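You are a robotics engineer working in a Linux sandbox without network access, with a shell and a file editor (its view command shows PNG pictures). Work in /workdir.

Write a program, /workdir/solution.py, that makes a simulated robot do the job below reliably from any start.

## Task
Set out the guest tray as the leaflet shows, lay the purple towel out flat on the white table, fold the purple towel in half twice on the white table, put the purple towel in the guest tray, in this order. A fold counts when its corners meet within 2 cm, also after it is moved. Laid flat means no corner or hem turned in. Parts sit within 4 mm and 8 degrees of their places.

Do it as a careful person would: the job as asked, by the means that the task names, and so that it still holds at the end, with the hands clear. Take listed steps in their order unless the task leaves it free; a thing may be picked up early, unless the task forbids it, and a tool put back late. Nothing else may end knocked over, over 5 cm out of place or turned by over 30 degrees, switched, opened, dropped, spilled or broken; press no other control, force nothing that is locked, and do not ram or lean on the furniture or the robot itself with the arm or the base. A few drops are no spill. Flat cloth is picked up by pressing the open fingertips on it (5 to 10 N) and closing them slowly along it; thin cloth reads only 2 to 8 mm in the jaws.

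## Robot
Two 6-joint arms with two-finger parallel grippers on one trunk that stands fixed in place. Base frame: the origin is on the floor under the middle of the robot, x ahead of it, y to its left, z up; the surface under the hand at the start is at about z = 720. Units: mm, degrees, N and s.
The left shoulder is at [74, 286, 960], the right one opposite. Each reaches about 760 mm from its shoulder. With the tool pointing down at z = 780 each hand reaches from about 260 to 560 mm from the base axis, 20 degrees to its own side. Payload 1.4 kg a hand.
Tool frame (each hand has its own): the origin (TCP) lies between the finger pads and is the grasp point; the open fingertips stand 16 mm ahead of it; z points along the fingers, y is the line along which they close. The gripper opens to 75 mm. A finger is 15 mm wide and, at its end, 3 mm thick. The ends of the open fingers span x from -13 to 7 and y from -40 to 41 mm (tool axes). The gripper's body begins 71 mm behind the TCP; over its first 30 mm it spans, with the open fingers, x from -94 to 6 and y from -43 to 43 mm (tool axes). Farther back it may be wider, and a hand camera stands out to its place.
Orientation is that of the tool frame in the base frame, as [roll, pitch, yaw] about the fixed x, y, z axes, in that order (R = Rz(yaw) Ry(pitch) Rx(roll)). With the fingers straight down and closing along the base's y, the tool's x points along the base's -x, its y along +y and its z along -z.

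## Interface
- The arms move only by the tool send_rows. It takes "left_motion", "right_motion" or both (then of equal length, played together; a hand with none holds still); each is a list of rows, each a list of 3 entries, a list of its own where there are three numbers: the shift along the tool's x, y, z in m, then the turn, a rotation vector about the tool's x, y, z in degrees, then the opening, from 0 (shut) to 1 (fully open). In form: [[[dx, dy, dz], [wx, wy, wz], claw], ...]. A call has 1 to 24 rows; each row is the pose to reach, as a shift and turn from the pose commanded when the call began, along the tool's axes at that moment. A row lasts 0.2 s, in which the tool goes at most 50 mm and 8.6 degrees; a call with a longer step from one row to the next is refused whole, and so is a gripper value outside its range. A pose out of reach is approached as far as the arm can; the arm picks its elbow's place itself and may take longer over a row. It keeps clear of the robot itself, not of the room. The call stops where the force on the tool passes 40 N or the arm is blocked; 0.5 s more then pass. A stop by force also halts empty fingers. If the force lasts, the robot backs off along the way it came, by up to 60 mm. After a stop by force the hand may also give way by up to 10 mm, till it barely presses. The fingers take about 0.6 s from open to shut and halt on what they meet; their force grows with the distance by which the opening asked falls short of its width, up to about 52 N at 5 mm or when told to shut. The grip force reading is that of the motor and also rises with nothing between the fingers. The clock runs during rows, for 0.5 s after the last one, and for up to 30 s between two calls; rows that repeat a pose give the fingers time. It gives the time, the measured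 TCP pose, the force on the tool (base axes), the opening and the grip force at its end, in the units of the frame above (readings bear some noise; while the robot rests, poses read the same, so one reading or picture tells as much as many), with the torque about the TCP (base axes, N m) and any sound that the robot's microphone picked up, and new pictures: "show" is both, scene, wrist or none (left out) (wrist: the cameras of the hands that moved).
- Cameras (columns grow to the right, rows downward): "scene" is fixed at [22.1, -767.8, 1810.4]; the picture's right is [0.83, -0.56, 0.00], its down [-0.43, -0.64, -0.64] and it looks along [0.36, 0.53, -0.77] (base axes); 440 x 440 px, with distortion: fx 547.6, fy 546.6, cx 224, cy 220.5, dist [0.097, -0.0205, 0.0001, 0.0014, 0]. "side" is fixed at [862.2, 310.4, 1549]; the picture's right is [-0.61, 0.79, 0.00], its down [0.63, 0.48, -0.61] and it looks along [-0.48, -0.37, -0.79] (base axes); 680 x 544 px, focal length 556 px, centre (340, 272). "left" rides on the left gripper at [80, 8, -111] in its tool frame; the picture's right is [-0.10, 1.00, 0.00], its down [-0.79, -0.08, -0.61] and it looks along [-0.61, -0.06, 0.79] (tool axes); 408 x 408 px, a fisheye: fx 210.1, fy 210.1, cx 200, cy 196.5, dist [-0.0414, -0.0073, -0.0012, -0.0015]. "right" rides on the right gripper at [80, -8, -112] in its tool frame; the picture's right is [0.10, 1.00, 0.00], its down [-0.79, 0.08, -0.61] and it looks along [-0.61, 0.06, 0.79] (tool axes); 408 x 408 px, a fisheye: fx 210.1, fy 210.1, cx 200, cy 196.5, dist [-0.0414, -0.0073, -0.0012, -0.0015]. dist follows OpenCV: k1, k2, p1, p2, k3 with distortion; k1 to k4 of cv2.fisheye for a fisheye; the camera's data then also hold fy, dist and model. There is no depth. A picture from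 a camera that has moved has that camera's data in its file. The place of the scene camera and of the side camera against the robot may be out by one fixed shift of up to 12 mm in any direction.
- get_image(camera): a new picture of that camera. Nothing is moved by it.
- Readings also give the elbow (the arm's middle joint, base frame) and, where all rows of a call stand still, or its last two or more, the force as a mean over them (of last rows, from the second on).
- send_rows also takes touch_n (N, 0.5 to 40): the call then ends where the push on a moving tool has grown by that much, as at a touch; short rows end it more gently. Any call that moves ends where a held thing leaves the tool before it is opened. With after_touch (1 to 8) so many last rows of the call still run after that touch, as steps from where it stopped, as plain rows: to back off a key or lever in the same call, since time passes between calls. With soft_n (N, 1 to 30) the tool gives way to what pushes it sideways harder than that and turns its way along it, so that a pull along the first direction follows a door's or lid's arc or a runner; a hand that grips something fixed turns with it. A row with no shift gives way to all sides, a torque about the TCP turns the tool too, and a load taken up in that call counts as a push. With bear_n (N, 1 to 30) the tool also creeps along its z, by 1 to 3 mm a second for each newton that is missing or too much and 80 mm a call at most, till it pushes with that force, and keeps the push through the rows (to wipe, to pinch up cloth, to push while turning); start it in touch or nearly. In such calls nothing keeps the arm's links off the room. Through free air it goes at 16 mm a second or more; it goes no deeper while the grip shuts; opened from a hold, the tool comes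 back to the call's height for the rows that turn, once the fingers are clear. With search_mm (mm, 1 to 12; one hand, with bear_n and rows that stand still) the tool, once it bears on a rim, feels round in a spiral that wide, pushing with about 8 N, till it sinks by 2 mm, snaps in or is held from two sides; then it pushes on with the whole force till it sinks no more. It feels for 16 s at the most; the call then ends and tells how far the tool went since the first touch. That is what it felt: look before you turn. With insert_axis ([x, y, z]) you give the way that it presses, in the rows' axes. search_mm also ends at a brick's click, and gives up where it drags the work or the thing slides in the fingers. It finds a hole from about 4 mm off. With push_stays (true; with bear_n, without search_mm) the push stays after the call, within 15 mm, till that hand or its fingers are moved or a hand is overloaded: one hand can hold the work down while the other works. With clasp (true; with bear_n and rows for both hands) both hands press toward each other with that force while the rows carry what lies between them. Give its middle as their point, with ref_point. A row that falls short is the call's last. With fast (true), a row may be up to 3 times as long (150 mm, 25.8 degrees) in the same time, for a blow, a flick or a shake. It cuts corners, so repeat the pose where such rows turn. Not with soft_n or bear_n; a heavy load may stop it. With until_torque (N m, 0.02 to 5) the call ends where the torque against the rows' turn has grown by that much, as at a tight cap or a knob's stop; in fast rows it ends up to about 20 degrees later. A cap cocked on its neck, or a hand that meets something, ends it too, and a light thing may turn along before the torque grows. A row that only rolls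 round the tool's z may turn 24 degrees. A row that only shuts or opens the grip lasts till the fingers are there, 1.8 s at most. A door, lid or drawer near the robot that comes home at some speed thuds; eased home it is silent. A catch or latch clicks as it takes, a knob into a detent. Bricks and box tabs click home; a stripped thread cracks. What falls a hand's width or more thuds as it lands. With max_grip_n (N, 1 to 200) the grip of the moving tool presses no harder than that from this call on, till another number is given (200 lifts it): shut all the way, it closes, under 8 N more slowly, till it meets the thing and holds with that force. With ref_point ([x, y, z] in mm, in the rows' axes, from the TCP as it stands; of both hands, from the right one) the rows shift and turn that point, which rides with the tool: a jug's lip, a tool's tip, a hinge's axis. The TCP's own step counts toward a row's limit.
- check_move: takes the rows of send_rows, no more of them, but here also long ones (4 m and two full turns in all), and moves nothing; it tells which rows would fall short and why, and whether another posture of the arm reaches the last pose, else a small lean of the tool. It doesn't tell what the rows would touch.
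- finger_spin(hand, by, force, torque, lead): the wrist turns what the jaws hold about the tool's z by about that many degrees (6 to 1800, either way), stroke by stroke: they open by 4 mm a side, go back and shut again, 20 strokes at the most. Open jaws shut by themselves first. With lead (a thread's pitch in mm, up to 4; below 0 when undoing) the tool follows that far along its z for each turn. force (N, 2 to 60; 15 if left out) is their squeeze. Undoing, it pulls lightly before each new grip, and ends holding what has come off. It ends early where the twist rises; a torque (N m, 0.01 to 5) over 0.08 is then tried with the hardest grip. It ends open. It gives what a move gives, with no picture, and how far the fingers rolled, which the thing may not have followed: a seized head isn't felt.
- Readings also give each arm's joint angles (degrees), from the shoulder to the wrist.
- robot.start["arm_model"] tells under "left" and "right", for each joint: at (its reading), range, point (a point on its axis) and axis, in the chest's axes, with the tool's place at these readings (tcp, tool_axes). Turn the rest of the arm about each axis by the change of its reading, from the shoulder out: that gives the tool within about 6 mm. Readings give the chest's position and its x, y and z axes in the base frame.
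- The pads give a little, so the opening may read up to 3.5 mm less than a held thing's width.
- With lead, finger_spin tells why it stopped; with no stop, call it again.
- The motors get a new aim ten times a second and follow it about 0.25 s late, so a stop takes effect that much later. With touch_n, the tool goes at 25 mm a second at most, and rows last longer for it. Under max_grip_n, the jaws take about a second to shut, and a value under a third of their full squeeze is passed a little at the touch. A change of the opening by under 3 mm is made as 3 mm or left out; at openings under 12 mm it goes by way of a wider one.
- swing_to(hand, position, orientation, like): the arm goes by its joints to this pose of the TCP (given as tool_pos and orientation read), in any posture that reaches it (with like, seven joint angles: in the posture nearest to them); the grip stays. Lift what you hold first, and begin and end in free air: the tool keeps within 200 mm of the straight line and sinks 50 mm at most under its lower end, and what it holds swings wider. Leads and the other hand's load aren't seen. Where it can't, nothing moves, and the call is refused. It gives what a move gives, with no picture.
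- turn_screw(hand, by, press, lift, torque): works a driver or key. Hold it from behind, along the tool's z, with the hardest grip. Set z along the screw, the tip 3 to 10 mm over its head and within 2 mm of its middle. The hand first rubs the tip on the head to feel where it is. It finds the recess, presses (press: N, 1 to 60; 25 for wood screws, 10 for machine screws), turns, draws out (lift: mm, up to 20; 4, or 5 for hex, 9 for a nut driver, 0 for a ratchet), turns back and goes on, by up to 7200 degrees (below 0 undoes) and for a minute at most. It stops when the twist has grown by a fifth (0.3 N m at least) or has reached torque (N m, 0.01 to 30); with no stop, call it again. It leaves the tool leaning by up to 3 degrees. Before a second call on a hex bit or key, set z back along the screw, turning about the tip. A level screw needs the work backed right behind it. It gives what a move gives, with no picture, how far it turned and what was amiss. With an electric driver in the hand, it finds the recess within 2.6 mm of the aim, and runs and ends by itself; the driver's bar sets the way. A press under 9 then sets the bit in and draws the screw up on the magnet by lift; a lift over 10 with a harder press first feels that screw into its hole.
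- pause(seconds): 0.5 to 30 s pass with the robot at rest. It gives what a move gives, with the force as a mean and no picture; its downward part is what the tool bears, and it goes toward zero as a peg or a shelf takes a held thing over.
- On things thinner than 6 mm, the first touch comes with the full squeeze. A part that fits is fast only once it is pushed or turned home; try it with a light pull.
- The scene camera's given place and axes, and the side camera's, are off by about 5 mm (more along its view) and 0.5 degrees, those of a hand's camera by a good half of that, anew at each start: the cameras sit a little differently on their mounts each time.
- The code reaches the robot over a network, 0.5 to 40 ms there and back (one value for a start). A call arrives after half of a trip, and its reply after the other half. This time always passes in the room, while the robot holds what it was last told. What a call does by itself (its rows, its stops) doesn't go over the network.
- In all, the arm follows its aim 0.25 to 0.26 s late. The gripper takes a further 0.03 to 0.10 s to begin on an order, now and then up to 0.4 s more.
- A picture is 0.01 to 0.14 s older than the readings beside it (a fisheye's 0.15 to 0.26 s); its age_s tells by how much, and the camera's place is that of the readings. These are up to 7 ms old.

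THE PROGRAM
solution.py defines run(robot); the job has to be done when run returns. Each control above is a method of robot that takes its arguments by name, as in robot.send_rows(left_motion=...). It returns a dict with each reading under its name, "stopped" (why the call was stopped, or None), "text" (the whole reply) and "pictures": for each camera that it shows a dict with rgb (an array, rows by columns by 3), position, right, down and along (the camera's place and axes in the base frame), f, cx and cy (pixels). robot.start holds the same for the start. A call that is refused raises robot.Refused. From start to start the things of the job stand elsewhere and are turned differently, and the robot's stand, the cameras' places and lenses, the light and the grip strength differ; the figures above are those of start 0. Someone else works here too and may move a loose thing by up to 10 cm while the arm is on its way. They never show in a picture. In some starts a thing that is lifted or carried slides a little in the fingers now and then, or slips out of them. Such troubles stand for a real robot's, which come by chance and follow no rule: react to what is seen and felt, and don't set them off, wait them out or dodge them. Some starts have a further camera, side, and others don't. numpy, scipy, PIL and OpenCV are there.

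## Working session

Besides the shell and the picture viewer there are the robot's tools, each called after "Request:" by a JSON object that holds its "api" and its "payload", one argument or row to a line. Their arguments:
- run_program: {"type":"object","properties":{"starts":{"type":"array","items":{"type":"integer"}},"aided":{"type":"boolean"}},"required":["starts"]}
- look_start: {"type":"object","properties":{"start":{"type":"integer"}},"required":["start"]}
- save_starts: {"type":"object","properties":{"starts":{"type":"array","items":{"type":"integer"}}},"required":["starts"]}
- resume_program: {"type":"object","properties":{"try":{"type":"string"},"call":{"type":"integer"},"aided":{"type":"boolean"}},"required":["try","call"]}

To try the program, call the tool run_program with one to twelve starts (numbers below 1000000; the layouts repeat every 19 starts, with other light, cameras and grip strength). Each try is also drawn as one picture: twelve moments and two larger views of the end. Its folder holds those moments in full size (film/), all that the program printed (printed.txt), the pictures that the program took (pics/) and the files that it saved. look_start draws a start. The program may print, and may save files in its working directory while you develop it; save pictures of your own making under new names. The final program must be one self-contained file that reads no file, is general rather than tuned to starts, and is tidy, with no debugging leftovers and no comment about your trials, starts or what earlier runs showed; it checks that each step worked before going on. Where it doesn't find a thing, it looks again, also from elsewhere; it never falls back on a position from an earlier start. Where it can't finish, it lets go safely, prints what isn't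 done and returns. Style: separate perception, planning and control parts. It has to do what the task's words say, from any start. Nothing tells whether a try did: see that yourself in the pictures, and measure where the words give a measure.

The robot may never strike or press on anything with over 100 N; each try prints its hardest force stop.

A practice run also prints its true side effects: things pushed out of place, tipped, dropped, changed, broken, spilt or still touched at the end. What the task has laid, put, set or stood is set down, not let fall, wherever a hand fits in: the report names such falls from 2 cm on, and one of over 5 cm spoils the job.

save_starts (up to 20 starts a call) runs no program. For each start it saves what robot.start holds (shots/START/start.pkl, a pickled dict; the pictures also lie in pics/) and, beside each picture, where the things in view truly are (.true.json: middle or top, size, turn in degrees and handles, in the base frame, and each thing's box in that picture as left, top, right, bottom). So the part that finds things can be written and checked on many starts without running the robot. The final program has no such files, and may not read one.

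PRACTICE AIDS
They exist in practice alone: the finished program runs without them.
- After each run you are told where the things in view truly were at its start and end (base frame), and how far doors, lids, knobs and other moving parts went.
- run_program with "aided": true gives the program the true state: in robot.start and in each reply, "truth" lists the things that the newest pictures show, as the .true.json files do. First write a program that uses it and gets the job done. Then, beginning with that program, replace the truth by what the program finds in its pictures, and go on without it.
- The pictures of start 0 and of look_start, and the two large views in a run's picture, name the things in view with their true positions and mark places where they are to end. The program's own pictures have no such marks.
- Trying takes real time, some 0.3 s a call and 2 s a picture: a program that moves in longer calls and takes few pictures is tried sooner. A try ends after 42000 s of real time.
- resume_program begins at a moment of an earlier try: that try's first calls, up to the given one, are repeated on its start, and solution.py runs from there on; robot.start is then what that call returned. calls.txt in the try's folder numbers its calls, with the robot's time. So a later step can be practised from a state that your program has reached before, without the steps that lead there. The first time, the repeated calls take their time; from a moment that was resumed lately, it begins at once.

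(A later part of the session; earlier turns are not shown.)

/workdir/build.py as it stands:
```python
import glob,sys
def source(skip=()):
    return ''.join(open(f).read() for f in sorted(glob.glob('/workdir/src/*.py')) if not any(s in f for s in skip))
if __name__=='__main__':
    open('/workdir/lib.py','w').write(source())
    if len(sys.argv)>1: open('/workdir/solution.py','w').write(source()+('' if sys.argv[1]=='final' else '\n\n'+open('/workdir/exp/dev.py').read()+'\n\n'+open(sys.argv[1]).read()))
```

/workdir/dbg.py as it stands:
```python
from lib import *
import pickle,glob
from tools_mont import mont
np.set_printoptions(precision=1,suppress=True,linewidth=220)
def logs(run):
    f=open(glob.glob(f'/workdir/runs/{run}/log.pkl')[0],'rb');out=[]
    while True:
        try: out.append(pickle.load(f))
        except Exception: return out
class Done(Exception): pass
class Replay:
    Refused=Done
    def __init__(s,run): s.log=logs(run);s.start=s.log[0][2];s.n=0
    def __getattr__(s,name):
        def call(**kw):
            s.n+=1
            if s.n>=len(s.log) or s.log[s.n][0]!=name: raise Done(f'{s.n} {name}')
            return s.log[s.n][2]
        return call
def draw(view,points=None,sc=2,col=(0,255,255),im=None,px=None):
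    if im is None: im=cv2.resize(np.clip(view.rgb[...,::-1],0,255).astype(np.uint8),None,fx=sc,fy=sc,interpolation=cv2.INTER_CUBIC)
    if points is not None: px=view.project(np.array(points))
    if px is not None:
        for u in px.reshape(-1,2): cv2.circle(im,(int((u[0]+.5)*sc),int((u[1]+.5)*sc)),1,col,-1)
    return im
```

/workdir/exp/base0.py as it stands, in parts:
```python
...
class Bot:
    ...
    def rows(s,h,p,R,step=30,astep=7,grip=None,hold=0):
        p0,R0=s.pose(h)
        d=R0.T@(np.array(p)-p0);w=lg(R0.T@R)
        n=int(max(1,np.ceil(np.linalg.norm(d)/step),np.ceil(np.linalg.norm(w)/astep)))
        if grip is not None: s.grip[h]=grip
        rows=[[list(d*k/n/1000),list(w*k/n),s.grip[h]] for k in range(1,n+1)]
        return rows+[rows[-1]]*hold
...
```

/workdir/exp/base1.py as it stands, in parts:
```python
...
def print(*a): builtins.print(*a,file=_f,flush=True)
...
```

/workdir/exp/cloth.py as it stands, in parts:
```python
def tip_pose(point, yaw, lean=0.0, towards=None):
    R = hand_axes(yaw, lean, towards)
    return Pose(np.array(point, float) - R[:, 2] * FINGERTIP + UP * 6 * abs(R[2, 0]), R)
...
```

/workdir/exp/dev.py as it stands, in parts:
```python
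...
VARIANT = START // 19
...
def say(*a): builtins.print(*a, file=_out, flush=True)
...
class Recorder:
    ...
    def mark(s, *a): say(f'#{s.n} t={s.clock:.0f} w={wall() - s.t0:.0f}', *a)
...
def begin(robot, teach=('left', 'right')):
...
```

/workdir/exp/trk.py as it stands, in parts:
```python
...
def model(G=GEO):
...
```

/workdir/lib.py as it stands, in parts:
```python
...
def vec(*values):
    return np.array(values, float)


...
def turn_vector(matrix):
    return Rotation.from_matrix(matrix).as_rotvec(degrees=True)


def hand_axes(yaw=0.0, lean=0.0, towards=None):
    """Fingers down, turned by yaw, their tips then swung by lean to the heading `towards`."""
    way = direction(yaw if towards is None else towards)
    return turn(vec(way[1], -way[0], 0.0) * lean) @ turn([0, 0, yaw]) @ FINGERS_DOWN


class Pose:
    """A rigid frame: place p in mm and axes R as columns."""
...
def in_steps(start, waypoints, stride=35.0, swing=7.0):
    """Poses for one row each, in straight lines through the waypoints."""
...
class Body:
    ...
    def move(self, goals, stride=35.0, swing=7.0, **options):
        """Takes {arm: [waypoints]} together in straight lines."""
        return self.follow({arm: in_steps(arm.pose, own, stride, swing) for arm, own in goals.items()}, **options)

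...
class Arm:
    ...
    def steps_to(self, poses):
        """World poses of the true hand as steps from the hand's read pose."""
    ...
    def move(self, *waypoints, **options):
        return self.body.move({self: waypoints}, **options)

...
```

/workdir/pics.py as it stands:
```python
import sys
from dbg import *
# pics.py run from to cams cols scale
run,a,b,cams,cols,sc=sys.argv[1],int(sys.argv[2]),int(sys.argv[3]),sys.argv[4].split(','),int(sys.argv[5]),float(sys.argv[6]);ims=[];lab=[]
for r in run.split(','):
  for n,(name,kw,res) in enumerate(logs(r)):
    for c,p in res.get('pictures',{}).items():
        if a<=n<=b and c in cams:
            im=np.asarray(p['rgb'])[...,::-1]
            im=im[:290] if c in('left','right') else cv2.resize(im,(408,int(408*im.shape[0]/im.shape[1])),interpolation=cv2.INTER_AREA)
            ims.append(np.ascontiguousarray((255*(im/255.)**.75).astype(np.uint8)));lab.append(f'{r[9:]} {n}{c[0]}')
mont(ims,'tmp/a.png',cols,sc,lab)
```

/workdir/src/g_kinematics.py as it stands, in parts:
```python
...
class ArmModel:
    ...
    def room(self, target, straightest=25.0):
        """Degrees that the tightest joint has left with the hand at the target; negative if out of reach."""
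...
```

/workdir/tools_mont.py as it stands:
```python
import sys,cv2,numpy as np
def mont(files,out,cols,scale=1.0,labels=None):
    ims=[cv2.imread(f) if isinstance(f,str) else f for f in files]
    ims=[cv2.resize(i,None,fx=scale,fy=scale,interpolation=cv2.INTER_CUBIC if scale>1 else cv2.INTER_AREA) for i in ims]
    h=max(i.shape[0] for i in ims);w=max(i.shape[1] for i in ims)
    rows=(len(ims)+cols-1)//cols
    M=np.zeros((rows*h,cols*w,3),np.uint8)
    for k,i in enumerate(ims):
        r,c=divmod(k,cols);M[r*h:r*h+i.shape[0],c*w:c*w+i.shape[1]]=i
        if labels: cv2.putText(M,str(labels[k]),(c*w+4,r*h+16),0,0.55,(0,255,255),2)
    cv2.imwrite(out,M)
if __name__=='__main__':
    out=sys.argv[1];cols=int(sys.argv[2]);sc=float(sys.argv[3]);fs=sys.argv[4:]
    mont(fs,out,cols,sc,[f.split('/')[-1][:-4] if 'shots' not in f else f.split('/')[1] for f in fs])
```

View /workdir/tmp/a.png

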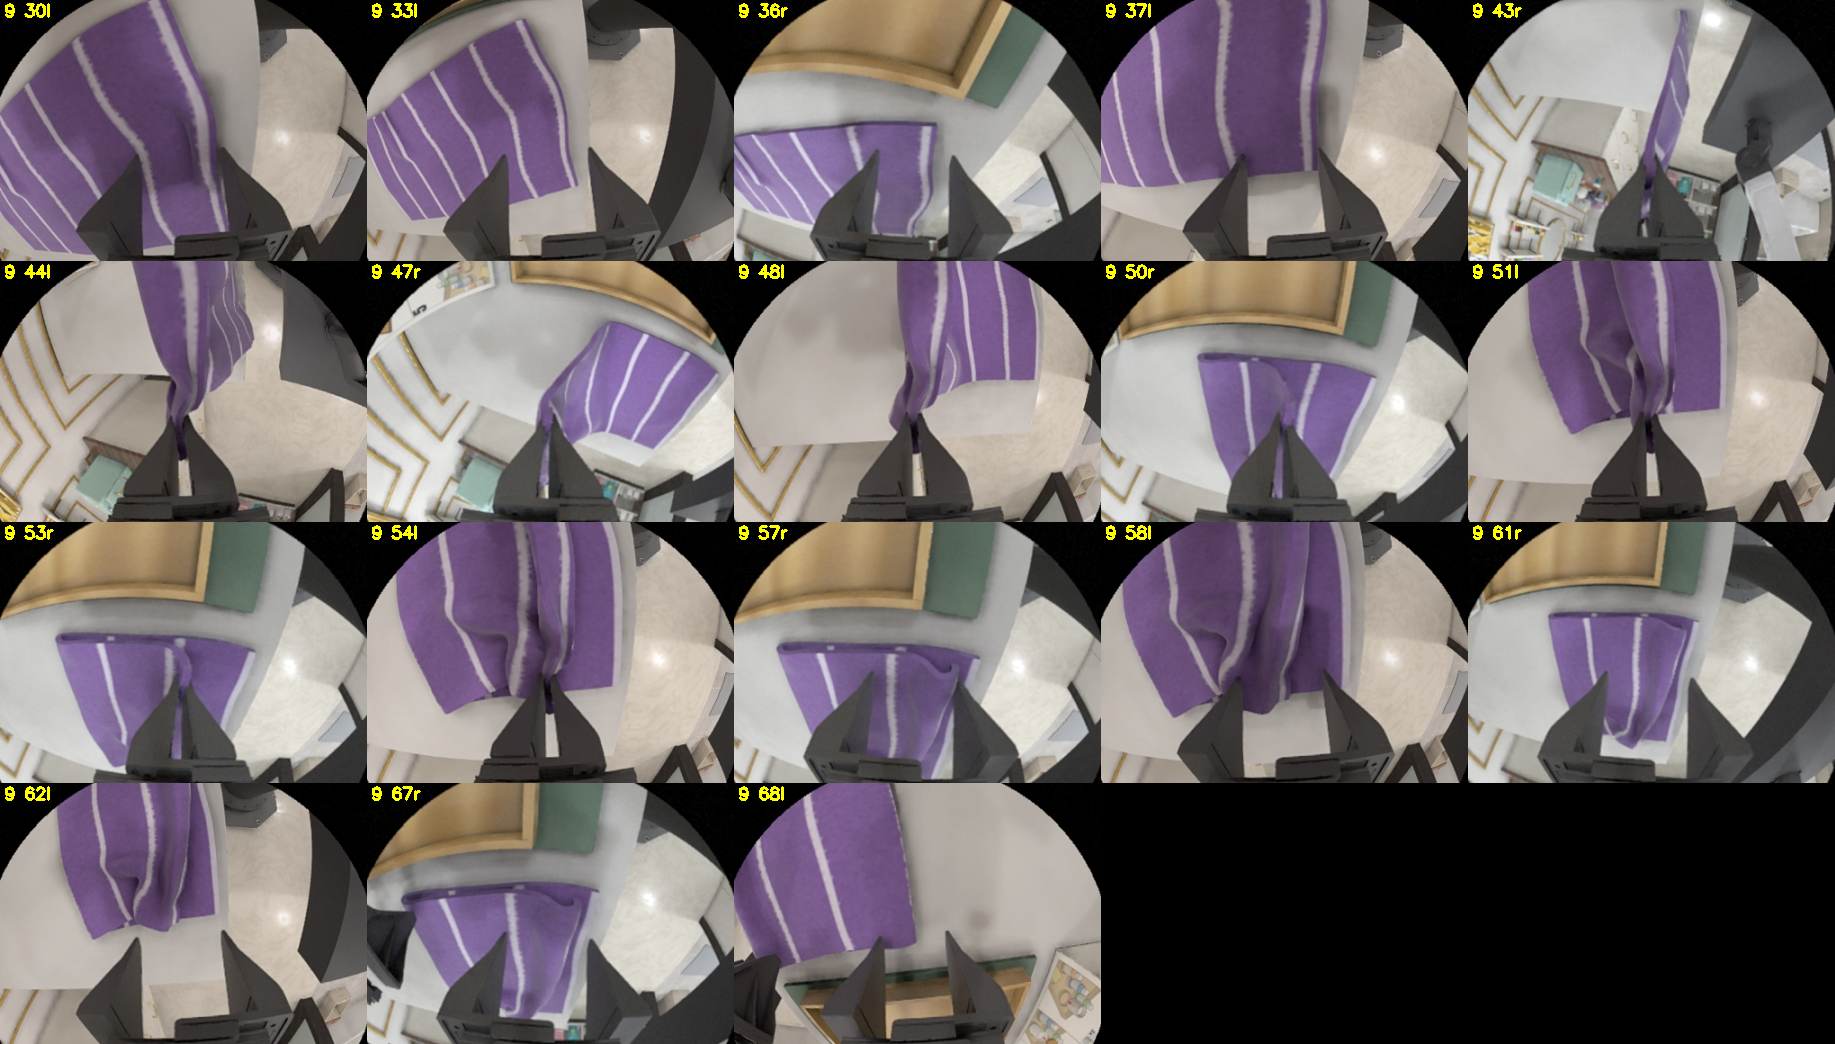

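```bash
cd /workdir && for s in 22 7; do echo "=== $s"; cut -c1-200 runs/011_start$s/out.txt | grep -v "^  File" | sed -n 4,40p; done; python pics.py 011_start22 38 72 left,right 5 0.9; which gcc cc g++ clang tcc; python -c "import numba" 
```

```text
=== 22
#26 t=48 w=431 pinched right off [15.   0.5  0.5] lean 12 w 5.6 g 34.8 F [-0.6, -1.6, 12.2]
#26 t=48 w=431 pinched left off [10.8 -2.6 -4.2] lean 0 w 4.0 g 36.4 F [0.4, 0.2, 9.4]
#29 t=54 w=574 dragged left tip [239.9 230.2 735.3] w 3.2 g 57.4 right tip [240.7   7.4 730.1] w 4.0 g 57.4
#32 t=60 w=697 TOWEL opened [[619, -51, 727], [633, 221, 723], [223, 249, 724], [219, -20, 723]] sides [272 410 269 401] top 730.0 open 0.99
#36 t=62 w=717 TOWEL FLAT [[619, -51, 727], [633, 221, 723], [223, 249, 724], [218, -19, 724]] sides [272 410 268 402] top 731.0 open 0.99
#42 t=79 w=1095 pinched right off [13.1 -0.7  3.3] lean 0 w 5.6 g 38.5 F [0.0, -0.5, 13.0]
#42 t=79 w=1095 pinched left off [21.2 -5.4 -0.3] lean 0 w 6.0 g 19.0 F [-2.2, 3.9, 25.2]
  D [48.7, 48.7]
#44 t=82 w=1199 turn left tip [234.2 225.4 913.1] w 6.0 g 18.4 right tip [244.    0.6 901.1] w 4.0 g 57.0
#47 t=82 w=1207 TOWEL turn [[514, -16, 727], [512, 255, 723], [232, 242, 913], [242, -14, 899]] sides [271 338 256 321] top 929.0 open 0.7
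#50 t=86 w=1315 TOWEL near [[514, -16, 727], [512, 255, 723], [435, 246, 791], [432, -6, 793]] sides [271 103 252 105] top 807.0 open 0.5
#53 t=88 w=1369 TOWEL held [[512, -17, 727], [512, 255, 723], [464, 245, 742], [462, -5, 741]] sides [272  52 250  53] top 758.0 open 0.5
#53 t=88 w=1369 laid left tip [463.8 229.4 739.3] w 6.0 g 18.1 right tip [463.6  10.8 739. ] w 4.0 g 56.4
#56 t=89 w=1432 TOWEL opened [[502, -22, 726], [514, 252, 723], [498, 245, 756], [488, -15, 740]] sides [274  37 260  21] top 756.0 open 0.5
#60 t=91 w=1467 TOWEL RELEASED [[503, -22, 726], [514, 252, 723], [522, 243, 732], [489, -15, 740]] sides [274  15 260  21] top 740.0 open 0.5
  FOLD1 top-low [-14.   7.] [ 8. -9.] top-tip [ 25.4 -25.8] [58.2 13.6]
   #62 t=97.8  ['left hand out of reach, approached as far as the arm can:row 21 (row 21: the arm would meet the other arm; short by 30.0 mm and']
   #63 t=99.1  ['left hand out of reach, approached as far as the arm can:row 1 (row 1: the arm would meet the other arm; short by 22.0 mm and 0']
   #66 t=100.4  ['left hand out of reach, approached as far as the arm can:row 3 (row 3: the arm would meet the other arm; short by 14.0 mm and 0']
   #67 t=101.5  ['left hand out of reach, approached as far as the arm can:row 2 (row 2: the arm would meet the other arm; short by 14.0 mm and 1']
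#67 t=102 w=1524 pinched left off [0.7 0.1 1.9] lean 16 w 66.4 g 0.2 F [-1.6, 0.5, 1.6]
#67 t=102 w=1524 pinched right off [2.  2.7 3.3] lean 0 w 50.4 g 0.0 F [-1.4, -2.2, 6.3]
  D [39.7, 57.7]
   #69 t=104.5  ['right hand out of reach, approached as far as the arm can:row 4 (row 4: the arm would meet the other arm; short by 20.0 mm and 0']
#69 t=104 w=1599 turn left tip [495.5 -13.2 810.2] w 0.0 g 39.1 right tip [315.8  17.  775.8] w 8.4 g 43.8
#72 t=104 w=1606 TOWEL turn [[472, -46, 726], [502, 228, 723], [510, 219, 731], [455, -37, 732]] sides [275  14 261  20] top 793.0 open 0.46
   #73 t=105.5  ['right hand out of reach, approached as far as the arm can:row 1 (row 1: the arm would meet the other arm; short by 14.0 mm and 0']
#75 t=106 w=1629 TOWEL near [[472, -46, 726], [502, 228, 723], [510, 219, 731], [455, -37, 732]] sides [275  14 261  20] top 794.0 open 0.46
   #76 t=108.0  ['right hand out of reach, approached as far as the arm can:row 8 (row 8: the arm would meet the other arm; short by 4.0 mm and 0.']
#78 t=108 w=1693 TOWEL held [[407, -21, 726], [503, 227, 723], [510, 218, 731], [392, -4, 731]] sides [265  13 251  23] top 801.0 open 0.37
#79 t=110 w=1731 laid left tip [493.2 163.5 758.5] w 0.0 g 40.0 right tip [314.3 187.6 757.5] w 8.4 g 43.4
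#82 t=112 w=1781 TOWEL opened [[363, 34, 726], [517, 223, 723], [522, 212, 732], [353, 59, 730]] sides [243  15 227  27] top 775.0 open 0.34
   #83 t=112.8  ['right hand out of reach, approached as far as the arm can:row 1 (row 1: the arm would meet the other arm; short by 22.0 mm and 0']
#86 t=113 w=1802 TOWEL RELEASED [[363, 34, 726], [517, 223, 723], [522, 212, 732], [353, 59, 730]] sides [243  15 227  27] top 776.0 open 0.34
  FOLD2 top-low [-161.5 -171. ] pairs [-10.  25.] [  5. -11.] top-tip [[-130.2 -129.5]
 [-140.2 -104.5]] GAPS [244, 239, 12, 27, 232, 228]
   #87 t=114.6  ['left hand out of reach, approached as far as the arm can:row 5 (row 5: the arm would meet the other arm; short by 3.0 mm and 0.']
=== 7
   #24 t=39.4 stopped in row 10 (left hand): the held thing left the tool; the commanded pose is now the 
#24 t=39 w=266 pinched left off [2.4 0.1 1.2] lean 2 w 14.8 g 1.5 F [2.5, -1.2, 2.4]
#28 t=46 w=381 TOWEL opened [[608, 143, 726], [642, 381, 723], [403, 513, 725], [316, 267, 723]] sides [240 273 260 317] top 755.0 open 0.67
#32 t=50 w=402 TOWEL after far [[608, 143, 726], [642, 381, 723], [403, 513, 725], [316, 267, 723]] sides [240 273 260 317] top 755.0 open 0.67
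#37 t=64 w=582 pinched left off [ 7.7 -4.9 -3.8] lean 0 w 3.9 g 44.4 F [-0.9, -0.8, 10.6]
#40 t=68 w=679 dragged left tip [236.3 270.5 741.2] w 3.9 g 44.7
#42 t=70 w=700 TOWEL opened [[614, 145, 726], [629, 413, 723], [212, 406, 726], [229, 140, 723]] sides [268 417 266 385] top 737.0 open 0.95
#45 t=71 w=712 TOWEL FLAT [[614, 145, 726], [629, 413, 723], [212, 406, 726], [229, 140, 723]] sides [268 417 266 385] top 737.0 open 0.95
#51 t=84 w=926 pinched right off [11.4  1.6 -1.4] lean 8 w 8.6 g 8.8 F [0.5, 0.3, 12.2]
#51 t=84 w=926 pinched left off [18.7  0.9 -4.5] lean 0 w 3.5 g 57.1 F [0.1, 0.0, 14.0]
  D [50.8, 50.8]
#53 t=89 w=1081 lifted left tip [ 255.2  371.8 1095.8] w 3.5 g 57.6 right tip [ 251.6  157.5 1095.2] w 3.9 g 43.9
#56 t=89 w=1087 TOWEL hang [[242, 122, 723], [290, 392, 723], [252, 385, 1114], [246, 145, 1090]] sides [274 392 241 367] top 1114.0 open 0.12
#57 t=93 w=1184 turn left tip [472.1 375.8 909.7] w 3.1 g 57.3 right tip [460.5 148.4 904.2] w 3.9 g 43.4
#60 t=93 w=1191 TOWEL turn [[244, 120, 723], [292, 391, 723], [472, 390, 925], [455, 137, 902]] sides [275 270 254 277] top 928.0 open 0.55
#63 t=96 w=1275 TOWEL near [[244, 120, 723], [292, 391, 723], [356, 374, 806], [334, 136, 795]] sides [275 106 239 116] top 807.0 open 0.5
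#66 t=98 w=1332 TOWEL held [[244, 120, 723], [292, 391, 723], [340, 378, 766], [300, 127, 750]] sides [275  65 254  62] top 770.0 open 0.49
#66 t=98 w=1332 laid left tip [339.  367.1 748.6] w 3.1 g 56.2 right tip [300.4 143.5 745.3] w 3.9 g 44.4
#69 t=105 w=1468 TOWEL opened [[244, 120, 723], [292, 391, 723], [310, 378, 775], [271, 128, 733]] sides [275  56 256  29] top 775.0 open 0.49
#73 t=106 w=1498 TOWEL RELEASED [[244, 120, 723], [292, 391, 723], [277, 380, 742], [271, 128, 733]] sides [275  26 252  29] top 750.0 open 0.49
  FOLD1 top-low [27.  8.] [-15. -11.] top-tip [-29.4 -15.5] [-62.   12.9]
#81 t=120 w=1636 pinched right off [22.6  1.3 -0.9] lean 10 w 8.2 g 34.6 F [-2.8, -2.3, 12.3]
#81 t=120 w=1636 pinched left off [-18.3   3.8  -2. ] lean 0 w 7.0 g 13.3 F [0.1, -1.9, 15.3]
  D [41.8, 41.8]
   #83 t=122.9  ['right hand out of reach, approached as far as the arm can:row 5 (row 5: the arm would meet the other arm; short by 12.0 mm and 1']
#83 t=123 w=1720 lifted left tip [421.2 140.9 844.2] w 3.1 g 56.7 right tip [314.2 145.5 833.1] w 8.2 g 32.9
#86 t=123 w=1726 TOWEL hang [[304, 99, 821], [271, 338, 723], [268, 330, 737], [313, 123, 844]] sides [260  16 237  34] top 857.0 open 0.36
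   #87 t=124.8  ['right hand out of reach, approached as far as the arm can:row 4 (row 4: the arm would meet the other arm; short by 4.0 mm and 0.']
#87 t=125 w=1769 turn left tip [423.7 170.7 912.8] w 3.1 g 56.9 right tip [307.8 166.4 901.2] w 8.2 g 32.2
#90 t=125 w=1774 TOWEL turn [[299, 121, 885], [261, 278, 723], [259, 276, 735], [306, 143, 909]] sides [228  12 223  33] top 924.0 open 0.24
#93 t=128 w=1860 TOWEL near [[306, 258, 774], [254, 275, 723], [250, 277, 738], [307, 275, 801]] sides [74 15 84 31] top 828.0 open 0.21
#96 t=130 w=1907 TOWEL held [[304, 283, 753], [254, 275, 722], [249, 277, 734], [297, 296, 762]] sides [59 13 58 17] top 791.0 open 0.23
#97 t=131 w=1931 laid left tip [417.7 317.3 755.5] w 3.1 g 57.2 right tip [299.5 321.8 761.3] w 8.2 g 32.0
#100 t=138 w=2020 TOWEL opened [[287, 281, 764], [254, 275, 722], [249, 277, 734], [275, 322, 777]] sides [53 13 67 44] top 779.0 open 0.27
#104 t=140 w=2038 TOWEL RELEASED [[287, 281, 764], [254, 275, 722], [249, 277, 734], [275, 322, 777]] sides [53 13 67 44] top 779.0 open 0.27
  FOLD2 top-low [29.5 25.5] pairs [-12.  41.] [-5.  2.] top-tip [[-12.5 -40.8]
 [-24.5   0.2]] GAPS [34, 38, 5, 43, 51, 52]which: no gcc in (/usr/local/sbin:/usr/local/bin:/usr/sbin:/usr/bin:/sbin:/bin)
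which: no cc in (/usr/local/sbin:/usr/local/bin:/usr/sbin:/usr/bin:/sbin:/bin)
which: no g++ in (/usr/local/sbin:/usr/local/bin:/usr/sbin:/usr/bin:/sbin:/bin)
which: no clang in (/usr/local/sbin:/usr/local/bin:/usr/sbin:/usr/bin:/sbin:/bin)
which: no tcc in (/usr/local/sbin:/usr/local/bin:/usr/sbin:/usr/bin:/sbin:/bin)
Traceback (most recent call last):
  File "<string>", line 1, in <module>
    import numba
ModuleNotFoundError: No module named 'numba'
```

View /workdir/tmp/a.png

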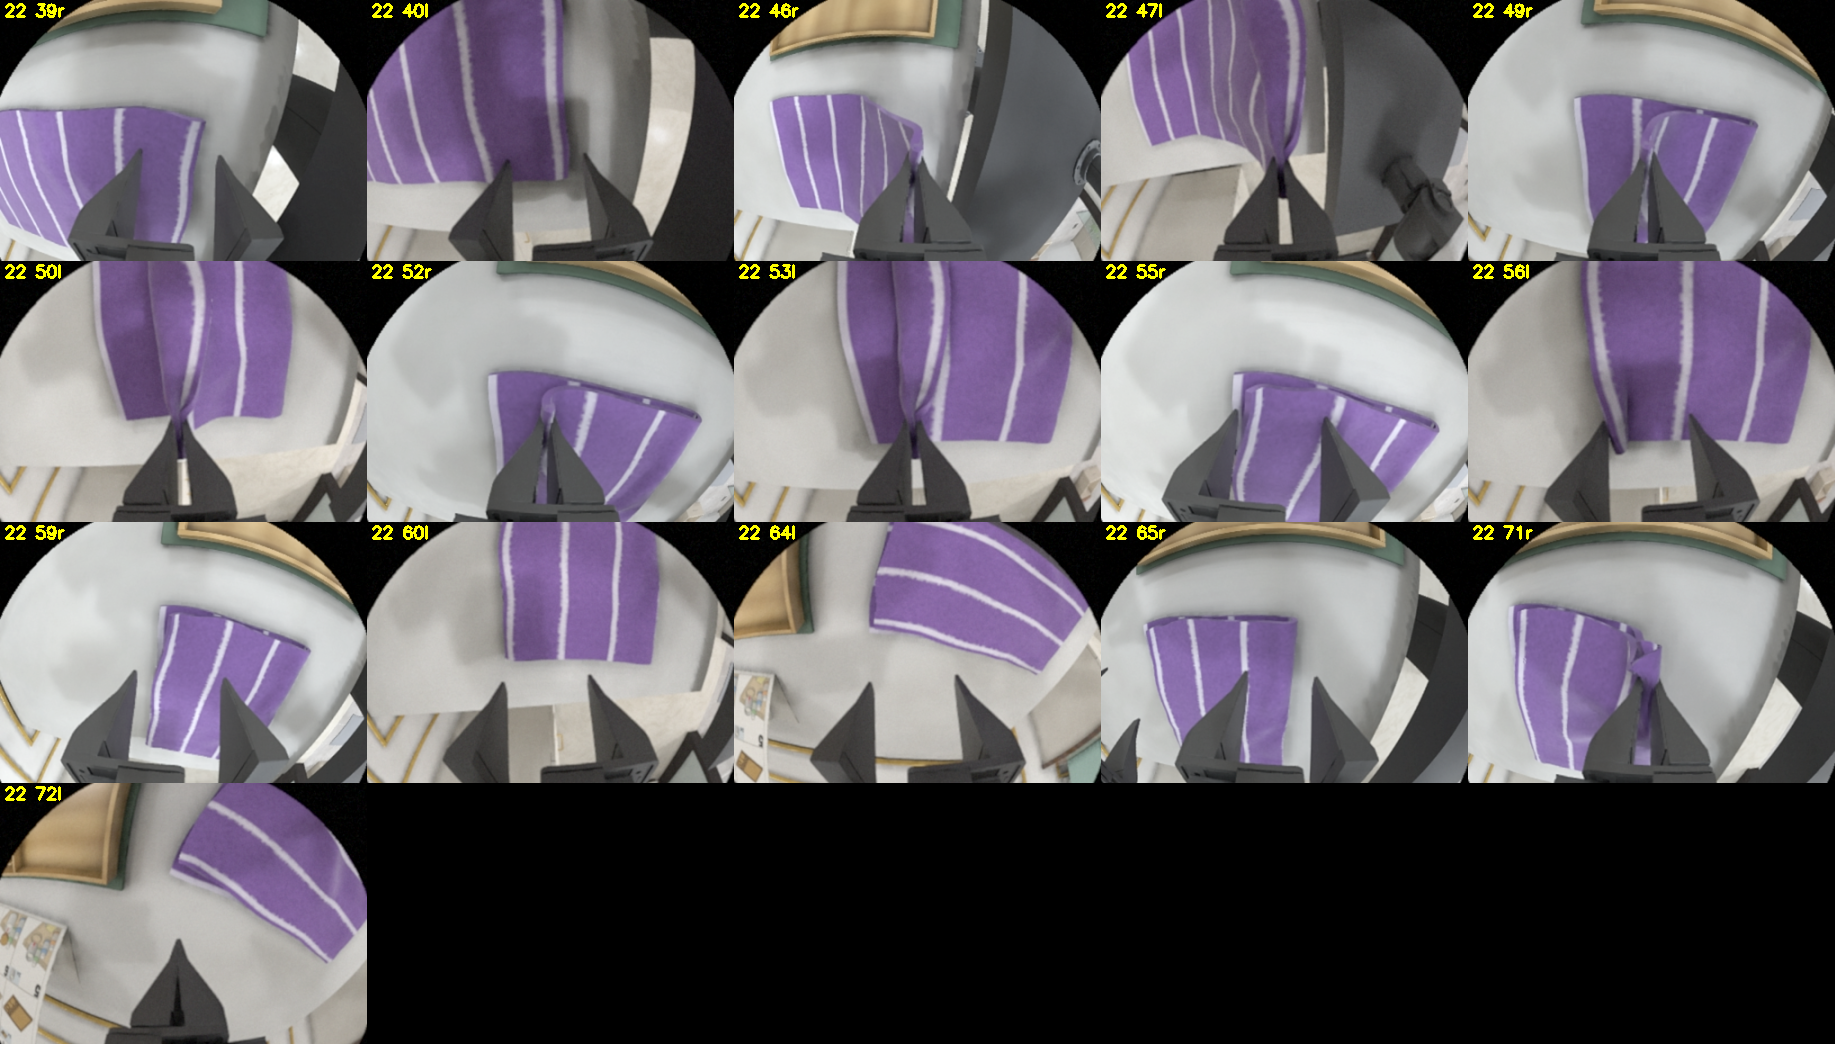

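```bash
cd /workdir
cat exp/e6.py; ls runs | head -40; head -c 1500 runs/008*/out.txt; cat src/g_kinematics.py src/h_plan.py; cat dry.py
```

```text
def experiment(robot):
    rec, body, scene, L, R = begin(robot)
    T = scene.tray.p
    R.move(Pose((330, -200, 900), hand_axes(40, 10)))
    def ok(arm, p, *a):
        pose = Pose(p, hand_axes(*a))
        if arm.model.room(pose) < 2: return '-'
        try: st = arm.steps_to(in_steps(arm.pose, [pose], 120, 30))
        except Trouble: return '?'
        r = robot.check_move(**{arm.side + '_motion': [[(s.p / 1000).tolist(), turn_vector(s.R).tolist(), 1.0] for s in st]})
        bad = [v for k, v in r.items() if 'short' in k]
        if bad and VARIANT == 0 and np.random.rand() < .15: say('      ', p, a, str(bad)[:300])
        return 'X' if bad else '.'
    xs = (170, 200, 230, 260, 290)
    if VARIANT == 0:
        for a in ((0, 0), (0, -15), (0, 20), (90, 0), (-70, 0), (45, 0)):
            for z in (740, 860, 940):
                say('L', a, z, ' '.join(f'{y}:' + ''.join(ok(L, (x, y, z), *a) for x in xs) for y in (100, 200, 300, 400)))
    else:
        L.move(Pose((400, 450, 930), hand_axes(0, 10)))
        for a in ((0, 0), (60, 15), (60, 35), (90, 30), (70, 45)):
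            for z in (740, 860, 940):
                say('R', a, z, ' '.join(f'{y}:' + ''.join(ok(R, (x, y, z), *a) for x in xs) for y in (-50, 50, 150, 250)))
002_start0
003_start0
004_start0
004_start19
004_start38
004_start57
005_start0
005_start2
005_start5
005_start7
006_start0
006_start19
006_start38
006_start57
006_start76
007_start26
007_start7
008_start26
008_start7
009_start112
009_start2
009_start21
009_start26
009_start40
009_start59
009_start7
009_start93
010_start16
010_start2
010_start21
010_start40
010_start59
010_start7
010_start78
010_start97
011_start16
011_start2
011_start21
011_start22
011_start3
==> runs/008_start26/out.txt <==
#16 t=23 w=69 taught [ 0.  -0.7  1.1  0.2 -0.   1.9  0.3 -1.2  1.2 -1.   3.7 -5.4 -2.9 -1.6 -1.2  0.  -0.1 -0.1] [-0.7 -0.7  0.4  0.3 -0.9  3.5  0.7 -1.2  1.2 -3.1 -4.1 -1.  -0.6  0.7 -0.1 -0.3 -0.3  0.3]
R (0, 0) 740 -50:XXXX. 50:XXXX. 150:XXXX- 250:-----
R (0, 0) 860 -50:X.... 50:X.... 150:X..-- 250:-----
R (0, 0) 940 -50:..... 50:..... 150:----- 250:-----
R (60, 15) 740 -50:XX... 50:XXX.. 150:XXX.. 250:-----
R (60, 15) 860 -50:XX... 50:XX... 150:XX... 250:-----
R (60, 15) 940 -50:..... 50:..... 150:....- 250:-----
R (60, 35) 740 -50:XXX.. 50:XXX.. 150:XXX.. 250:XXX..
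R (60, 35) 860 -50:XX... 50:XX... 150:XX... 250:XX...
R (60, 35) 940 -50:..... 50:..... 150:..... 250:X...-
R (90, 30) 740 -50:XXX.. 50:XXX.. 150:XXX.. 250:XXX..
R (90, 30) 860 -50:XX... 50:XX... 150:XX... 250:XX..-
R (90, 30) 940 -50:..... 50:..... 150:..... 250:X----
R (70, 45) 740 -50:XXX.. 50:XXX.. 150:XXX.. 250:XXX..
R (70, 45) 860 -50:XX... 50:XX... 150:XX... 250:XX...
R (70, 45) 940 -50:..... 50:..... 150:..... 250:X....

==> runs/008_start7/out.txt <==
#16 t=24 w=73 taught [-0.6 -0.3  0.   1.1 -0.   1.5  0.3 -1.3  1.3 -4.   0.5 -6.9 -1.3 -1.7 -1.1  0.2 -0.3 -0.1] [-1.2 -0.2  0.2 -0.  -1.1  3.   0.7 -1.3  1.2 -7.2 -2.7  1.1 -0.6  1.4 -0.5 -0.3 -0.1  0.3]
       (170, 300, 740) (0, 0) ["row 3 (row 3: the arm would meet the robot's body; short by 53.0 mm and 1.0 degrees; no clear posture reaches the last pose from here; it does with the tool turned by [1.0, 15.0, 0.0] degrees about the base axes)"]
       (230, 300, 740) (0, 0) ["row 2 (row 2: the arm would meet the robot's body; short by 13.0 mm and 1.0 degrees; no clear posture reaches the last pose from here; it does with the tool turned by [-10.0, 11.0, 0.0] degrees about the base axes)"]
L (0, 0) 740 100:XXX.. 200:XXX.. 300:XXX.. 400:XXX..
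L (0, 0) 860 100:X.... 200:X.... 300:XX... 400:.....
L (0, 0) 940 100:..... 200:..... 300:..... 400:.....
L (0, -15) 740 100:..... 200:..... 300:..... 400:.....
L (0, -15) 860 100:X.... 200:X.... 300:X.... 400:X....
L (0, -15) 940 100:..... 200:..... 300:..... 400:.....
       (260, 100, 740) (0, 20) ["row 3 (row 3: the arm would meet the robot's body; short by 75.0 mm and 2.0 degrees; no clear posture reaches the last pose from here; it does with the tool turned by [-19.0, 22.0, -7.0] degrees about the base axes)"]
       (290, 200, 740) (0, 20) ["row 3 (row 3: the arm would meet the robot's body; short by 44.0 mm and 2.0 degrees; no clear posture reaches the last pose from here; it does with the tool turned by [-9.0, 11.0, -4.0] degre

# =============================================================================
# The arm's model: kinematics, and how far the true hand is from the read one
# =============================================================================


def read_pose(readings, side):
    axes = Rotation.from_euler("xyz", readings[side + "_orientation"], degrees=True).as_matrix()
    return Pose(readings[side + "_tool_pos"], axes)


class ArmModel:
    """An arm's chain with its errors: joint offsets, sag under its weight, and shifts at the base and the hand."""

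    SPREAD = np.r_[[5.0], [3.0] * 5, [0.7] * 3, [15.0] * 3, [4.0] * 3, [1.0] * 3]
    USUAL = np.r_[np.zeros(6), 1.0, -1.3, 1.3, np.zeros(9)]
    UNEXPLAINED = np.diag(vec(0.6, 0.6, 0.6, 0.12, 0.12, 0.12) ** 2)

    def __init__(self, start, side):
        model = start["arm_model"][side]
        self.moving = [i for i, axis in enumerate(model["axis"]) if norm(axis) > 0.5]
        self.zero = np.array(model["at"])[self.moving]
        self.limits = np.array(model["range"])[self.moving]
        self.points = np.array(model["point"])[self.moving]
        self.axes = np.array([unit(model["axis"][i]) for i in self.moving])
        self.chest = Pose(start["chest position"], np.array(start["chest axes"]).T)
        self.tool = Pose(model["tcp"], Rotation.from_matrix(np.array(model["tool_axes"]).T).as_matrix())
        self.errors = self.USUAL.copy()
        self.sightings = []

    @property
    def base(self):
        return self.chest.outward(self.points[0])

    def chain(self, joints):
        """The read pose of the hand, and a point on each joint's axis with that axis."""
        frame, points, axes = self.chest, [], []
        for point, axis, angle in zip(self.points, self.axes, joints - self.zero):
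            points.append(frame.outward(point))
            axes.append(frame.R @ axis)
            rotation = turn(axis * angle)
            frame = frame @ Pose(point - rotation @ point, rotation)
        return frame @ self.tool, np.array(points), np.array(axes)

    def true_chain(self, joints, errors=None):
        errors = self.errors if errors is None else errors
        hand, points, axes = self.chain(joints)
        levers = np.array([points[4], points[4], hand.p]) - points[1:4]
        weight = (axes[1:4, 1] * levers[:, 0] - axes[1:4, 0] * levers[:, 1]) / 300.0
        hand, points, axes = self.chain(joints + errors[:6] + np.r_[0, weight * errors[6:9], 0, 0])
        return hand.shifted(errors[9:12]) @ Pose(errors[12:15], turn(errors[15:])), points + errors[9:12], axes

    def solve(self, target, joints, chain=None):
        """Joint angles near the given ones that put the hand at the target; None if there are none."""
        for _ in range(25):
            hand, points, axes = (chain or self.true_chain)(joints)
            miss = hand.step_to(target)
            if norm(miss) < 0.03:
                return joints
            slopes = np.vstack([np.radians(np.cross(axes, hand.p - points)).T, axes.T])
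            step = np.linalg.solve(slopes.T @ slopes + 1e-3 * np.eye(6), slopes.T @ miss)
            joints = joints + step * min(1.0, 25.0 / np.abs(step).max())
        return None

    def room(self, target, straightest=25.0):
        """Degrees that the tightest joint has left with the hand at the target; negative if out of reach."""
        outward = heading(target.p - self.base)
        sense = self.axes[0, 2]
        rest = self.zero[0] + sense * wrap(outward - heading(self.tool.p - self.points[0]))
        roll = self.zero[5] + np.sign(self.axes[5, 2]) * wrap(
            heading(target.R[:, 1]) - heading(self.tool.R[:, 1]) - sense * (rest - self.zero[0]))
        joints = self.solve(target, vec(rest, 35.0, 90.0, 45.0, 90.0, roll))
        if joints is None:
            return -1.0
        return float(min((joints - self.limits[:, 0]).min(), (self.limits[:, 1] - joints).min(), joints[2] - straightest))

    def joints_of(self, readings, side):
        """Joint angles that agree with the finer reading of the tool's pose."""
        rough = np.array(readings[side + "_joint angles"], float)[self.moving]
        fine = self.solve(read_pose(readings, side), rough, self.chain)
        return rough if fine is None else fine

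    def learn(self, joints, mount, camera, information):
        """Takes in one measured camera pose and fits the errors to all that were measured."""
        covariance = 0.5 * np.linalg.inv(information + 1e-5 * np.eye(6)) + self.UNEXPLAINED
        weight = np.linalg.cholesky(np.linalg.inv(covariance)).T

        def miss(errors):
            return (self.true_chain(joints, errors)[0] @ mount).step_to(camera)

        steps = 0.05 * np.eye(len(self.errors))
        for _ in range(3):
            here = miss(self.errors)
            slopes = np.stack([(here - miss(self.errors + step)) / 0.05 for step in steps], axis=1)
            newest = (weight @ slopes, weight @ (here + slopes @ self.errors))
            rows = np.vstack([s[0] for s in self.sightings + [newest]] + [np.diag(1 / self.SPREAD)])
            sides = np.concatenate([s[1] for s in self.sightings + [newest]] + [self.USUAL / self.SPREAD])
            self.errors = np.linalg.lstsq(rows, sides, rcond=None)[0]
        self.sightings.append(newest)


# =============================================================================
# Planning
# =============================================================================


def in_reach(model, point, yaw, lean=0.0, towards=None, room=6.0):
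    """The most upright hand at this point that the arm reaches, leaning by at least `lean`."""
    point = np.array(point, float)
    towards = heading(point - model.base) if towards is None else towards
    for amount in np.arange(lean, 56.0, 3.0):
        pose = Pose(point, hand_axes(yaw, amount, towards))
        if model.room(pose) > room:
            break
    return pose
"""kinematic dry run: python dry.py start [start...]"""
import sys,os,json,glob,pickle,runpy
from lib import *
class Refused(Exception): pass
class Fake:
    Refused=Refused;fake=True
    def __init__(s,k):
        s.start=pickle.load(open(f'/workdir/shots/{k%19}/start.pkl','rb'));T={}
        for f in glob.glob(f'/workdir/shots/{k%19}/pics/*.true.json'):
            for t in json.load(open(f))['things']: T[t['name']]=t
        s.start['truth']=list(T.values());s.start['stopped']=None;s.r={k:v for k,v in s.start.items() if k!='truth'};s.m={h:ArmModel(s.start,h) for h in('left','right')}
    def send_rows(s,**kw):
        r=dict(s.r);n=0
        for h in s.m:
            rows=kw.get(h+'_motion')
            if not rows: continue
            n=len(rows);assert n<=24
            p0=read_pose(r,h);last=Pose();q=s.m[h].joints_of(r,h)
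            for d,w,g in rows:
                P=Pose(np.array(d)*1000,turn(w));st=last.step_to(P);assert norm(st[:3])<50 and norm(st[3:])<8.6,st;last=P
                qq=q;q=s.m[h].solve(p0@P,q,s.m[h].chain);assert q is not None,(h,qq,(p0@P).p,d);lim=s.m[h].limits
                if (q<lim[:,0]+2).any() or (q>lim[:,1]-2).any(): s.limit(h,q,(p0@P).p)
            P=p0@P;r[h+'_tool_pos']=P.p;r[h+'_orientation']=Rotation.from_matrix(P.R).as_euler('xyz',degrees=True);r[h+'_joint angles']=np.insert(q,2,0);r[h+'_gripper_width']=max(g*75,4.)
        r['clock']+=n*.2+.5;s.r=r;return r
    def limit(s,h,q,p):
        if s.r['clock']!=getattr(s,'lc',-1) and getattr(s,'nl',0)<3: print('   LIMIT',round(s.r['clock']),h,q.round(),p.round());s.nl=getattr(s,'nl',0)+1
        s.lc=s.r['clock']
    def pause(s,seconds): return s.r
    def get_image(s,camera): return {'pictures':{camera:s.start['pictures'][camera]}}
for k in map(int,sys.argv[1:]):
    d=f'/workdir/tmp/dry_start{k}';os.makedirs(d,exist_ok=True);os.chdir(d);print('=====',k)
    runpy.run_path('/workdir/solution.py')['run'](Fake(k))
```

```bash
cd /workdir && cat src/a_geometry.py src/b_shapes.py; python - <<'E'
from dbg import *
import glob
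r=glob.glob('runs/008*')[0][5:]
n=0
for name,kw,res in logs(r):
    if name=='check_move':
        n+=1
        if n in(3,20): print({k:str(v)[:700] for k,v in res.items()})
E
```

```text
import math

import cv2
import numpy as np
from scipy import ndimage, optimize
from scipy.spatial.transform import Rotation

# =============================================================================
# Geometry
# =============================================================================

UP = np.array([0.0, 0.0, 1.0])
FINGERS_DOWN = np.diag([-1.0, 1.0, -1.0])


def vec(*values):
    return np.array(values, float)


def norm(v):
    return float(np.linalg.norm(v))


def unit(v):
    return np.asarray(v, float) / max(norm(v), 1e-9)


def at_height(xy, z):
    return vec(xy[0], xy[1], z)


def heading(v):
    return math.degrees(math.atan2(v[1], v[0]))


def direction(degrees):
    return vec(math.cos(math.radians(degrees)), math.sin(math.radians(degrees)))


def wrap(degrees, period=360.0):
    return (degrees + period / 2) % period - period / 2


def turn(rotation_vector):
    """Rotation matrix of a rotation vector in degrees."""
    return cv2.Rodrigues(np.radians(np.asarray(rotation_vector, float)))[0]


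def turn_vector(matrix):
    return Rotation.from_matrix(matrix).as_rotvec(degrees=True)


def hand_axes(yaw=0.0, lean=0.0, towards=None):
    """Fingers down, turned by yaw, their tips then swung by lean to the heading `towards`."""
    way = direction(yaw if towards is None else towards)
    return turn(vec(way[1], -way[0], 0.0) * lean) @ turn([0, 0, yaw]) @ FINGERS_DOWN


class Pose:
    """A rigid frame: place p in mm and axes R as columns."""

    def __init__(self, p=(0.0, 0.0, 0.0), R=None):
        self.p = np.array(p, float)
        self.R = np.eye(3) if R is None else np.array(R, float)

    def __matmul__(self, other):
        return Pose(self.p + self.R @ other.p, self.R @ other.R)

    def inverse(self):
        return Pose(-self.R.T @ self.p, self.R.T)

    def outward(self, points):
        return np.asarray(points, float) @ self.R.T + self.p

    def inward(self, points):
        return (np.asarray(points, float) - self.p) @ self.R

    def shifted(self, shift):
        return Pose(self.p + shift, self.R)

    def nudged(self, step):
        """Shifted by step[:3] and turned about its own origin by step[3:], in outer axes."""
        return Pose(self.p + step[:3], turn(step[3:]) @ self.R)

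    def step_to(self, other):
        return np.r_[other.p - self.p, turn_vector(other.R @ self.R.T)]

    def blend(self, other, share):
        return self.nudged(self.step_to(other) * share)

    @property
    def yaw(self):
        return heading(self.R[:, 0])


# =============================================================================
# Known shapes (mm). The world frame is the base frame, levelled on the tray.
# =============================================================================

TABLE = 720.0
BOARD = 728.0
TRAY_FLOOR = 734.0
TRAY_TOP = 754.0

# In the tray's frame: its middle is the origin, and the towel bay is on the +y side.
TRAY_HALF = vec(134.0, 153.0)
TRAY_WALL = 6.0
DIVIDER_Y = -36.1
BOTTLE_RINGS = [vec(x, -61.5) for x in (96.0, 32.0, -32.0, -96.0)]
JAR_RING = vec(63.8, -114.1)
DISH_FRAME = vec(-64.5, -113.0)
BAY = vec(0.0, 57.0)
BOARD_MIDDLE = vec(-10.3, -77.3)
BOARD_HALF = vec(165.0, 240.0)

# In the tool frame, with y counted from a finger's pad.
FULL_OPENING = 75.0
FINGERTIP = 16.0
FINGER_Z = vec(14.0, 6.0, -4.0, -16.0, -28.0, -40.0, -60.0)
FINGER_BACK_X = vec(-7.1, -14.5, -21.6, -29.1, -36.2, -45.0, -80.0)
FINGER_OUTER_Y = vec(-0.3, 2.3, 4.0, 6.1, 11.1, 16.1, 24.5)
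FINGER_FRONT_X = 9.5
FINGER_END = vec(5.85, 1.5, FINGERTIP)
```

```bash
cd /workdir && cat > exp/e10.py <<'E'
exec(open('/workdir/exp/cloth2.py').read())
import re
def experiment(robot):
    rec, body, scene, L, R = begin(robot)
    R.opening = L.opening = 58
    body.move({R: [Pose((330, -200, 860), hand_axes(60, 10))], L: [Pose((400, 400, 860), hand_axes(0, 0))]})
    def check(paths):
        n = max(len(p) for p in paths.values()); kw = {}
        for a, p in paths.items():
            st = a.steps_to(p); st += [st[-1]] * (n - len(st))
            kw[a.side + '_motion'] = [[(s.p / 1000).tolist(), turn_vector(s.R).tolist(), 58 / 75] for s in st]
        r = robot.check_move(**kw); return {k: v for k, v in r.items() if 'short' in k}
    def short(bad, side):
        for k, v in bad.items():
            if side in k:
                m = re.findall(r'short by ([\d.]+) mm', v); return float(m[-1]), ('b' if 'body' in v else '' if 'other arm' in v else 'r')
        return 0, ''
    def tp(arm, p, yaw, lean, tw=None): return tip_pose(vec(*p), yaw, lean, tw)
    said = 0
    if VARIANT < 2:
        y = (40, 140)[VARIANT]; x = 285
        LP = [(60, 0), (45, 0), (20, 0), (0, 0), (0, 15), (0, -15), (-30, 0), (-45, 0), (-45, 15), (-90, 0), (-90, 15), (-120, 0)]
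        say('      L:', ' '.join(f'{a:4d}/{b:<3d}' for a, b in LP))
        for ra in ((90, 0), (90, 15), (90, 30), (60, 15), (45, 0), (45, 15), (45, 30), (20, 10), (0, 0), (0, -15), (120, 15), (135, 15, 45), (160, 15, 60)):
            PR = tp(R, (x, y, 735), *ra)
            if R.model.room(PR) < 2: say(ra, 'no reach'); continue
            out = []
            for la in LP:
                try:
                    pr = in_steps(R.pose, [PR], 200, 40); pl = [L.pose] * len(pr) + in_steps(L.pose, [tp(L, (x + 215, y + 190, 735), *la), tp(L, (x + 215, y, 735), *la), tp(L, (x + 60, y, 735), *la)], 250, 40)
                    bad = check({R: pr, L: pl}); s, why = short(bad, 'left'); sr, wr = short(bad, 'right')
                    if said < 3 and bad: say(bad); said += 1
                    out.append(f'{60 + s:4.0f}{why + ("R" + wr if sr else ""):4s}')
                except Exception as e: out.append('   ?    ')
            say(f'{str(ra):12s}', ' '.join(out))
    elif VARIANT == 2:
        say('body limit (tip x)')
        for a, ps in ((L, ((90, 0), (90, 15), (90, -15), (90, -10, 0), (70, 0), (45, 0), (0, 0), (-45, 0), (-90, 0), (-135, 0))), (R, ((90, 0), (90, 15), (90, 30), (90, 15, 180), (135, 15), (60, 15), (45, 15), (45, 30), (0, 0), (0, -15)))):
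            for p in ps:
                out = []
                for y in ((120, 270, 380) if a is L else (-50, 40, 150)):
                    for z in (722, 800, 900):
                        try:
                            s, why = short(check({a: in_steps(a.pose, [tp(a, (330, y, z), *p), tp(a, (170, y, z), *p)], 200, 40)}), a.side); out.append(f'{170 + s:4.0f}{why:1s}')
                        except Exception as e: out.append('   ? ')
                    out.append('|')
                say(a.side, f'{str(p):14s}', ' '.join(out))
    else:
        say('side by side'); LP = [(90, 0), (70, 0), (45, 0), (0, 0), (-45, 0), (-90, 0), (-90, 15), (-90, 30), (-135, 0)]
        say('      L:', ' '.join(f'{a:4d}/{b:<3d}' for a, b in LP))
        for x, y in ((280, 30), (440, 30)):
          for ra in ((90, 0), (90, 15), (90, 30), (45, 15), (135, 15)):
            PR = tp(R, (x, y, 735), *ra); out = []
            for la in LP:
                try:
                    pr = in_steps(R.pose, [PR], 200, 40); pl = [L.pose] * len(pr) + in_steps(L.pose, [tp(L, (x, y + 300, 735), *la), tp(L, (x, y + 60, 735), *la)], 250, 40)
                    bad = check({R: pr, L: pl}); s, why = short(bad, 'left'); sr, wr = short(bad, 'right'); out.append(f'{60 + s:4.0f}{why + ("R" + wr if sr else ""):4s}')
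                except Exception as e: out.append('   ?    ')
            say(x, f'{str(ra):12s}', ' '.join(out))
    rec.mark('done')
E
python build.py exp/e10.py
```

```text
(no output)
```

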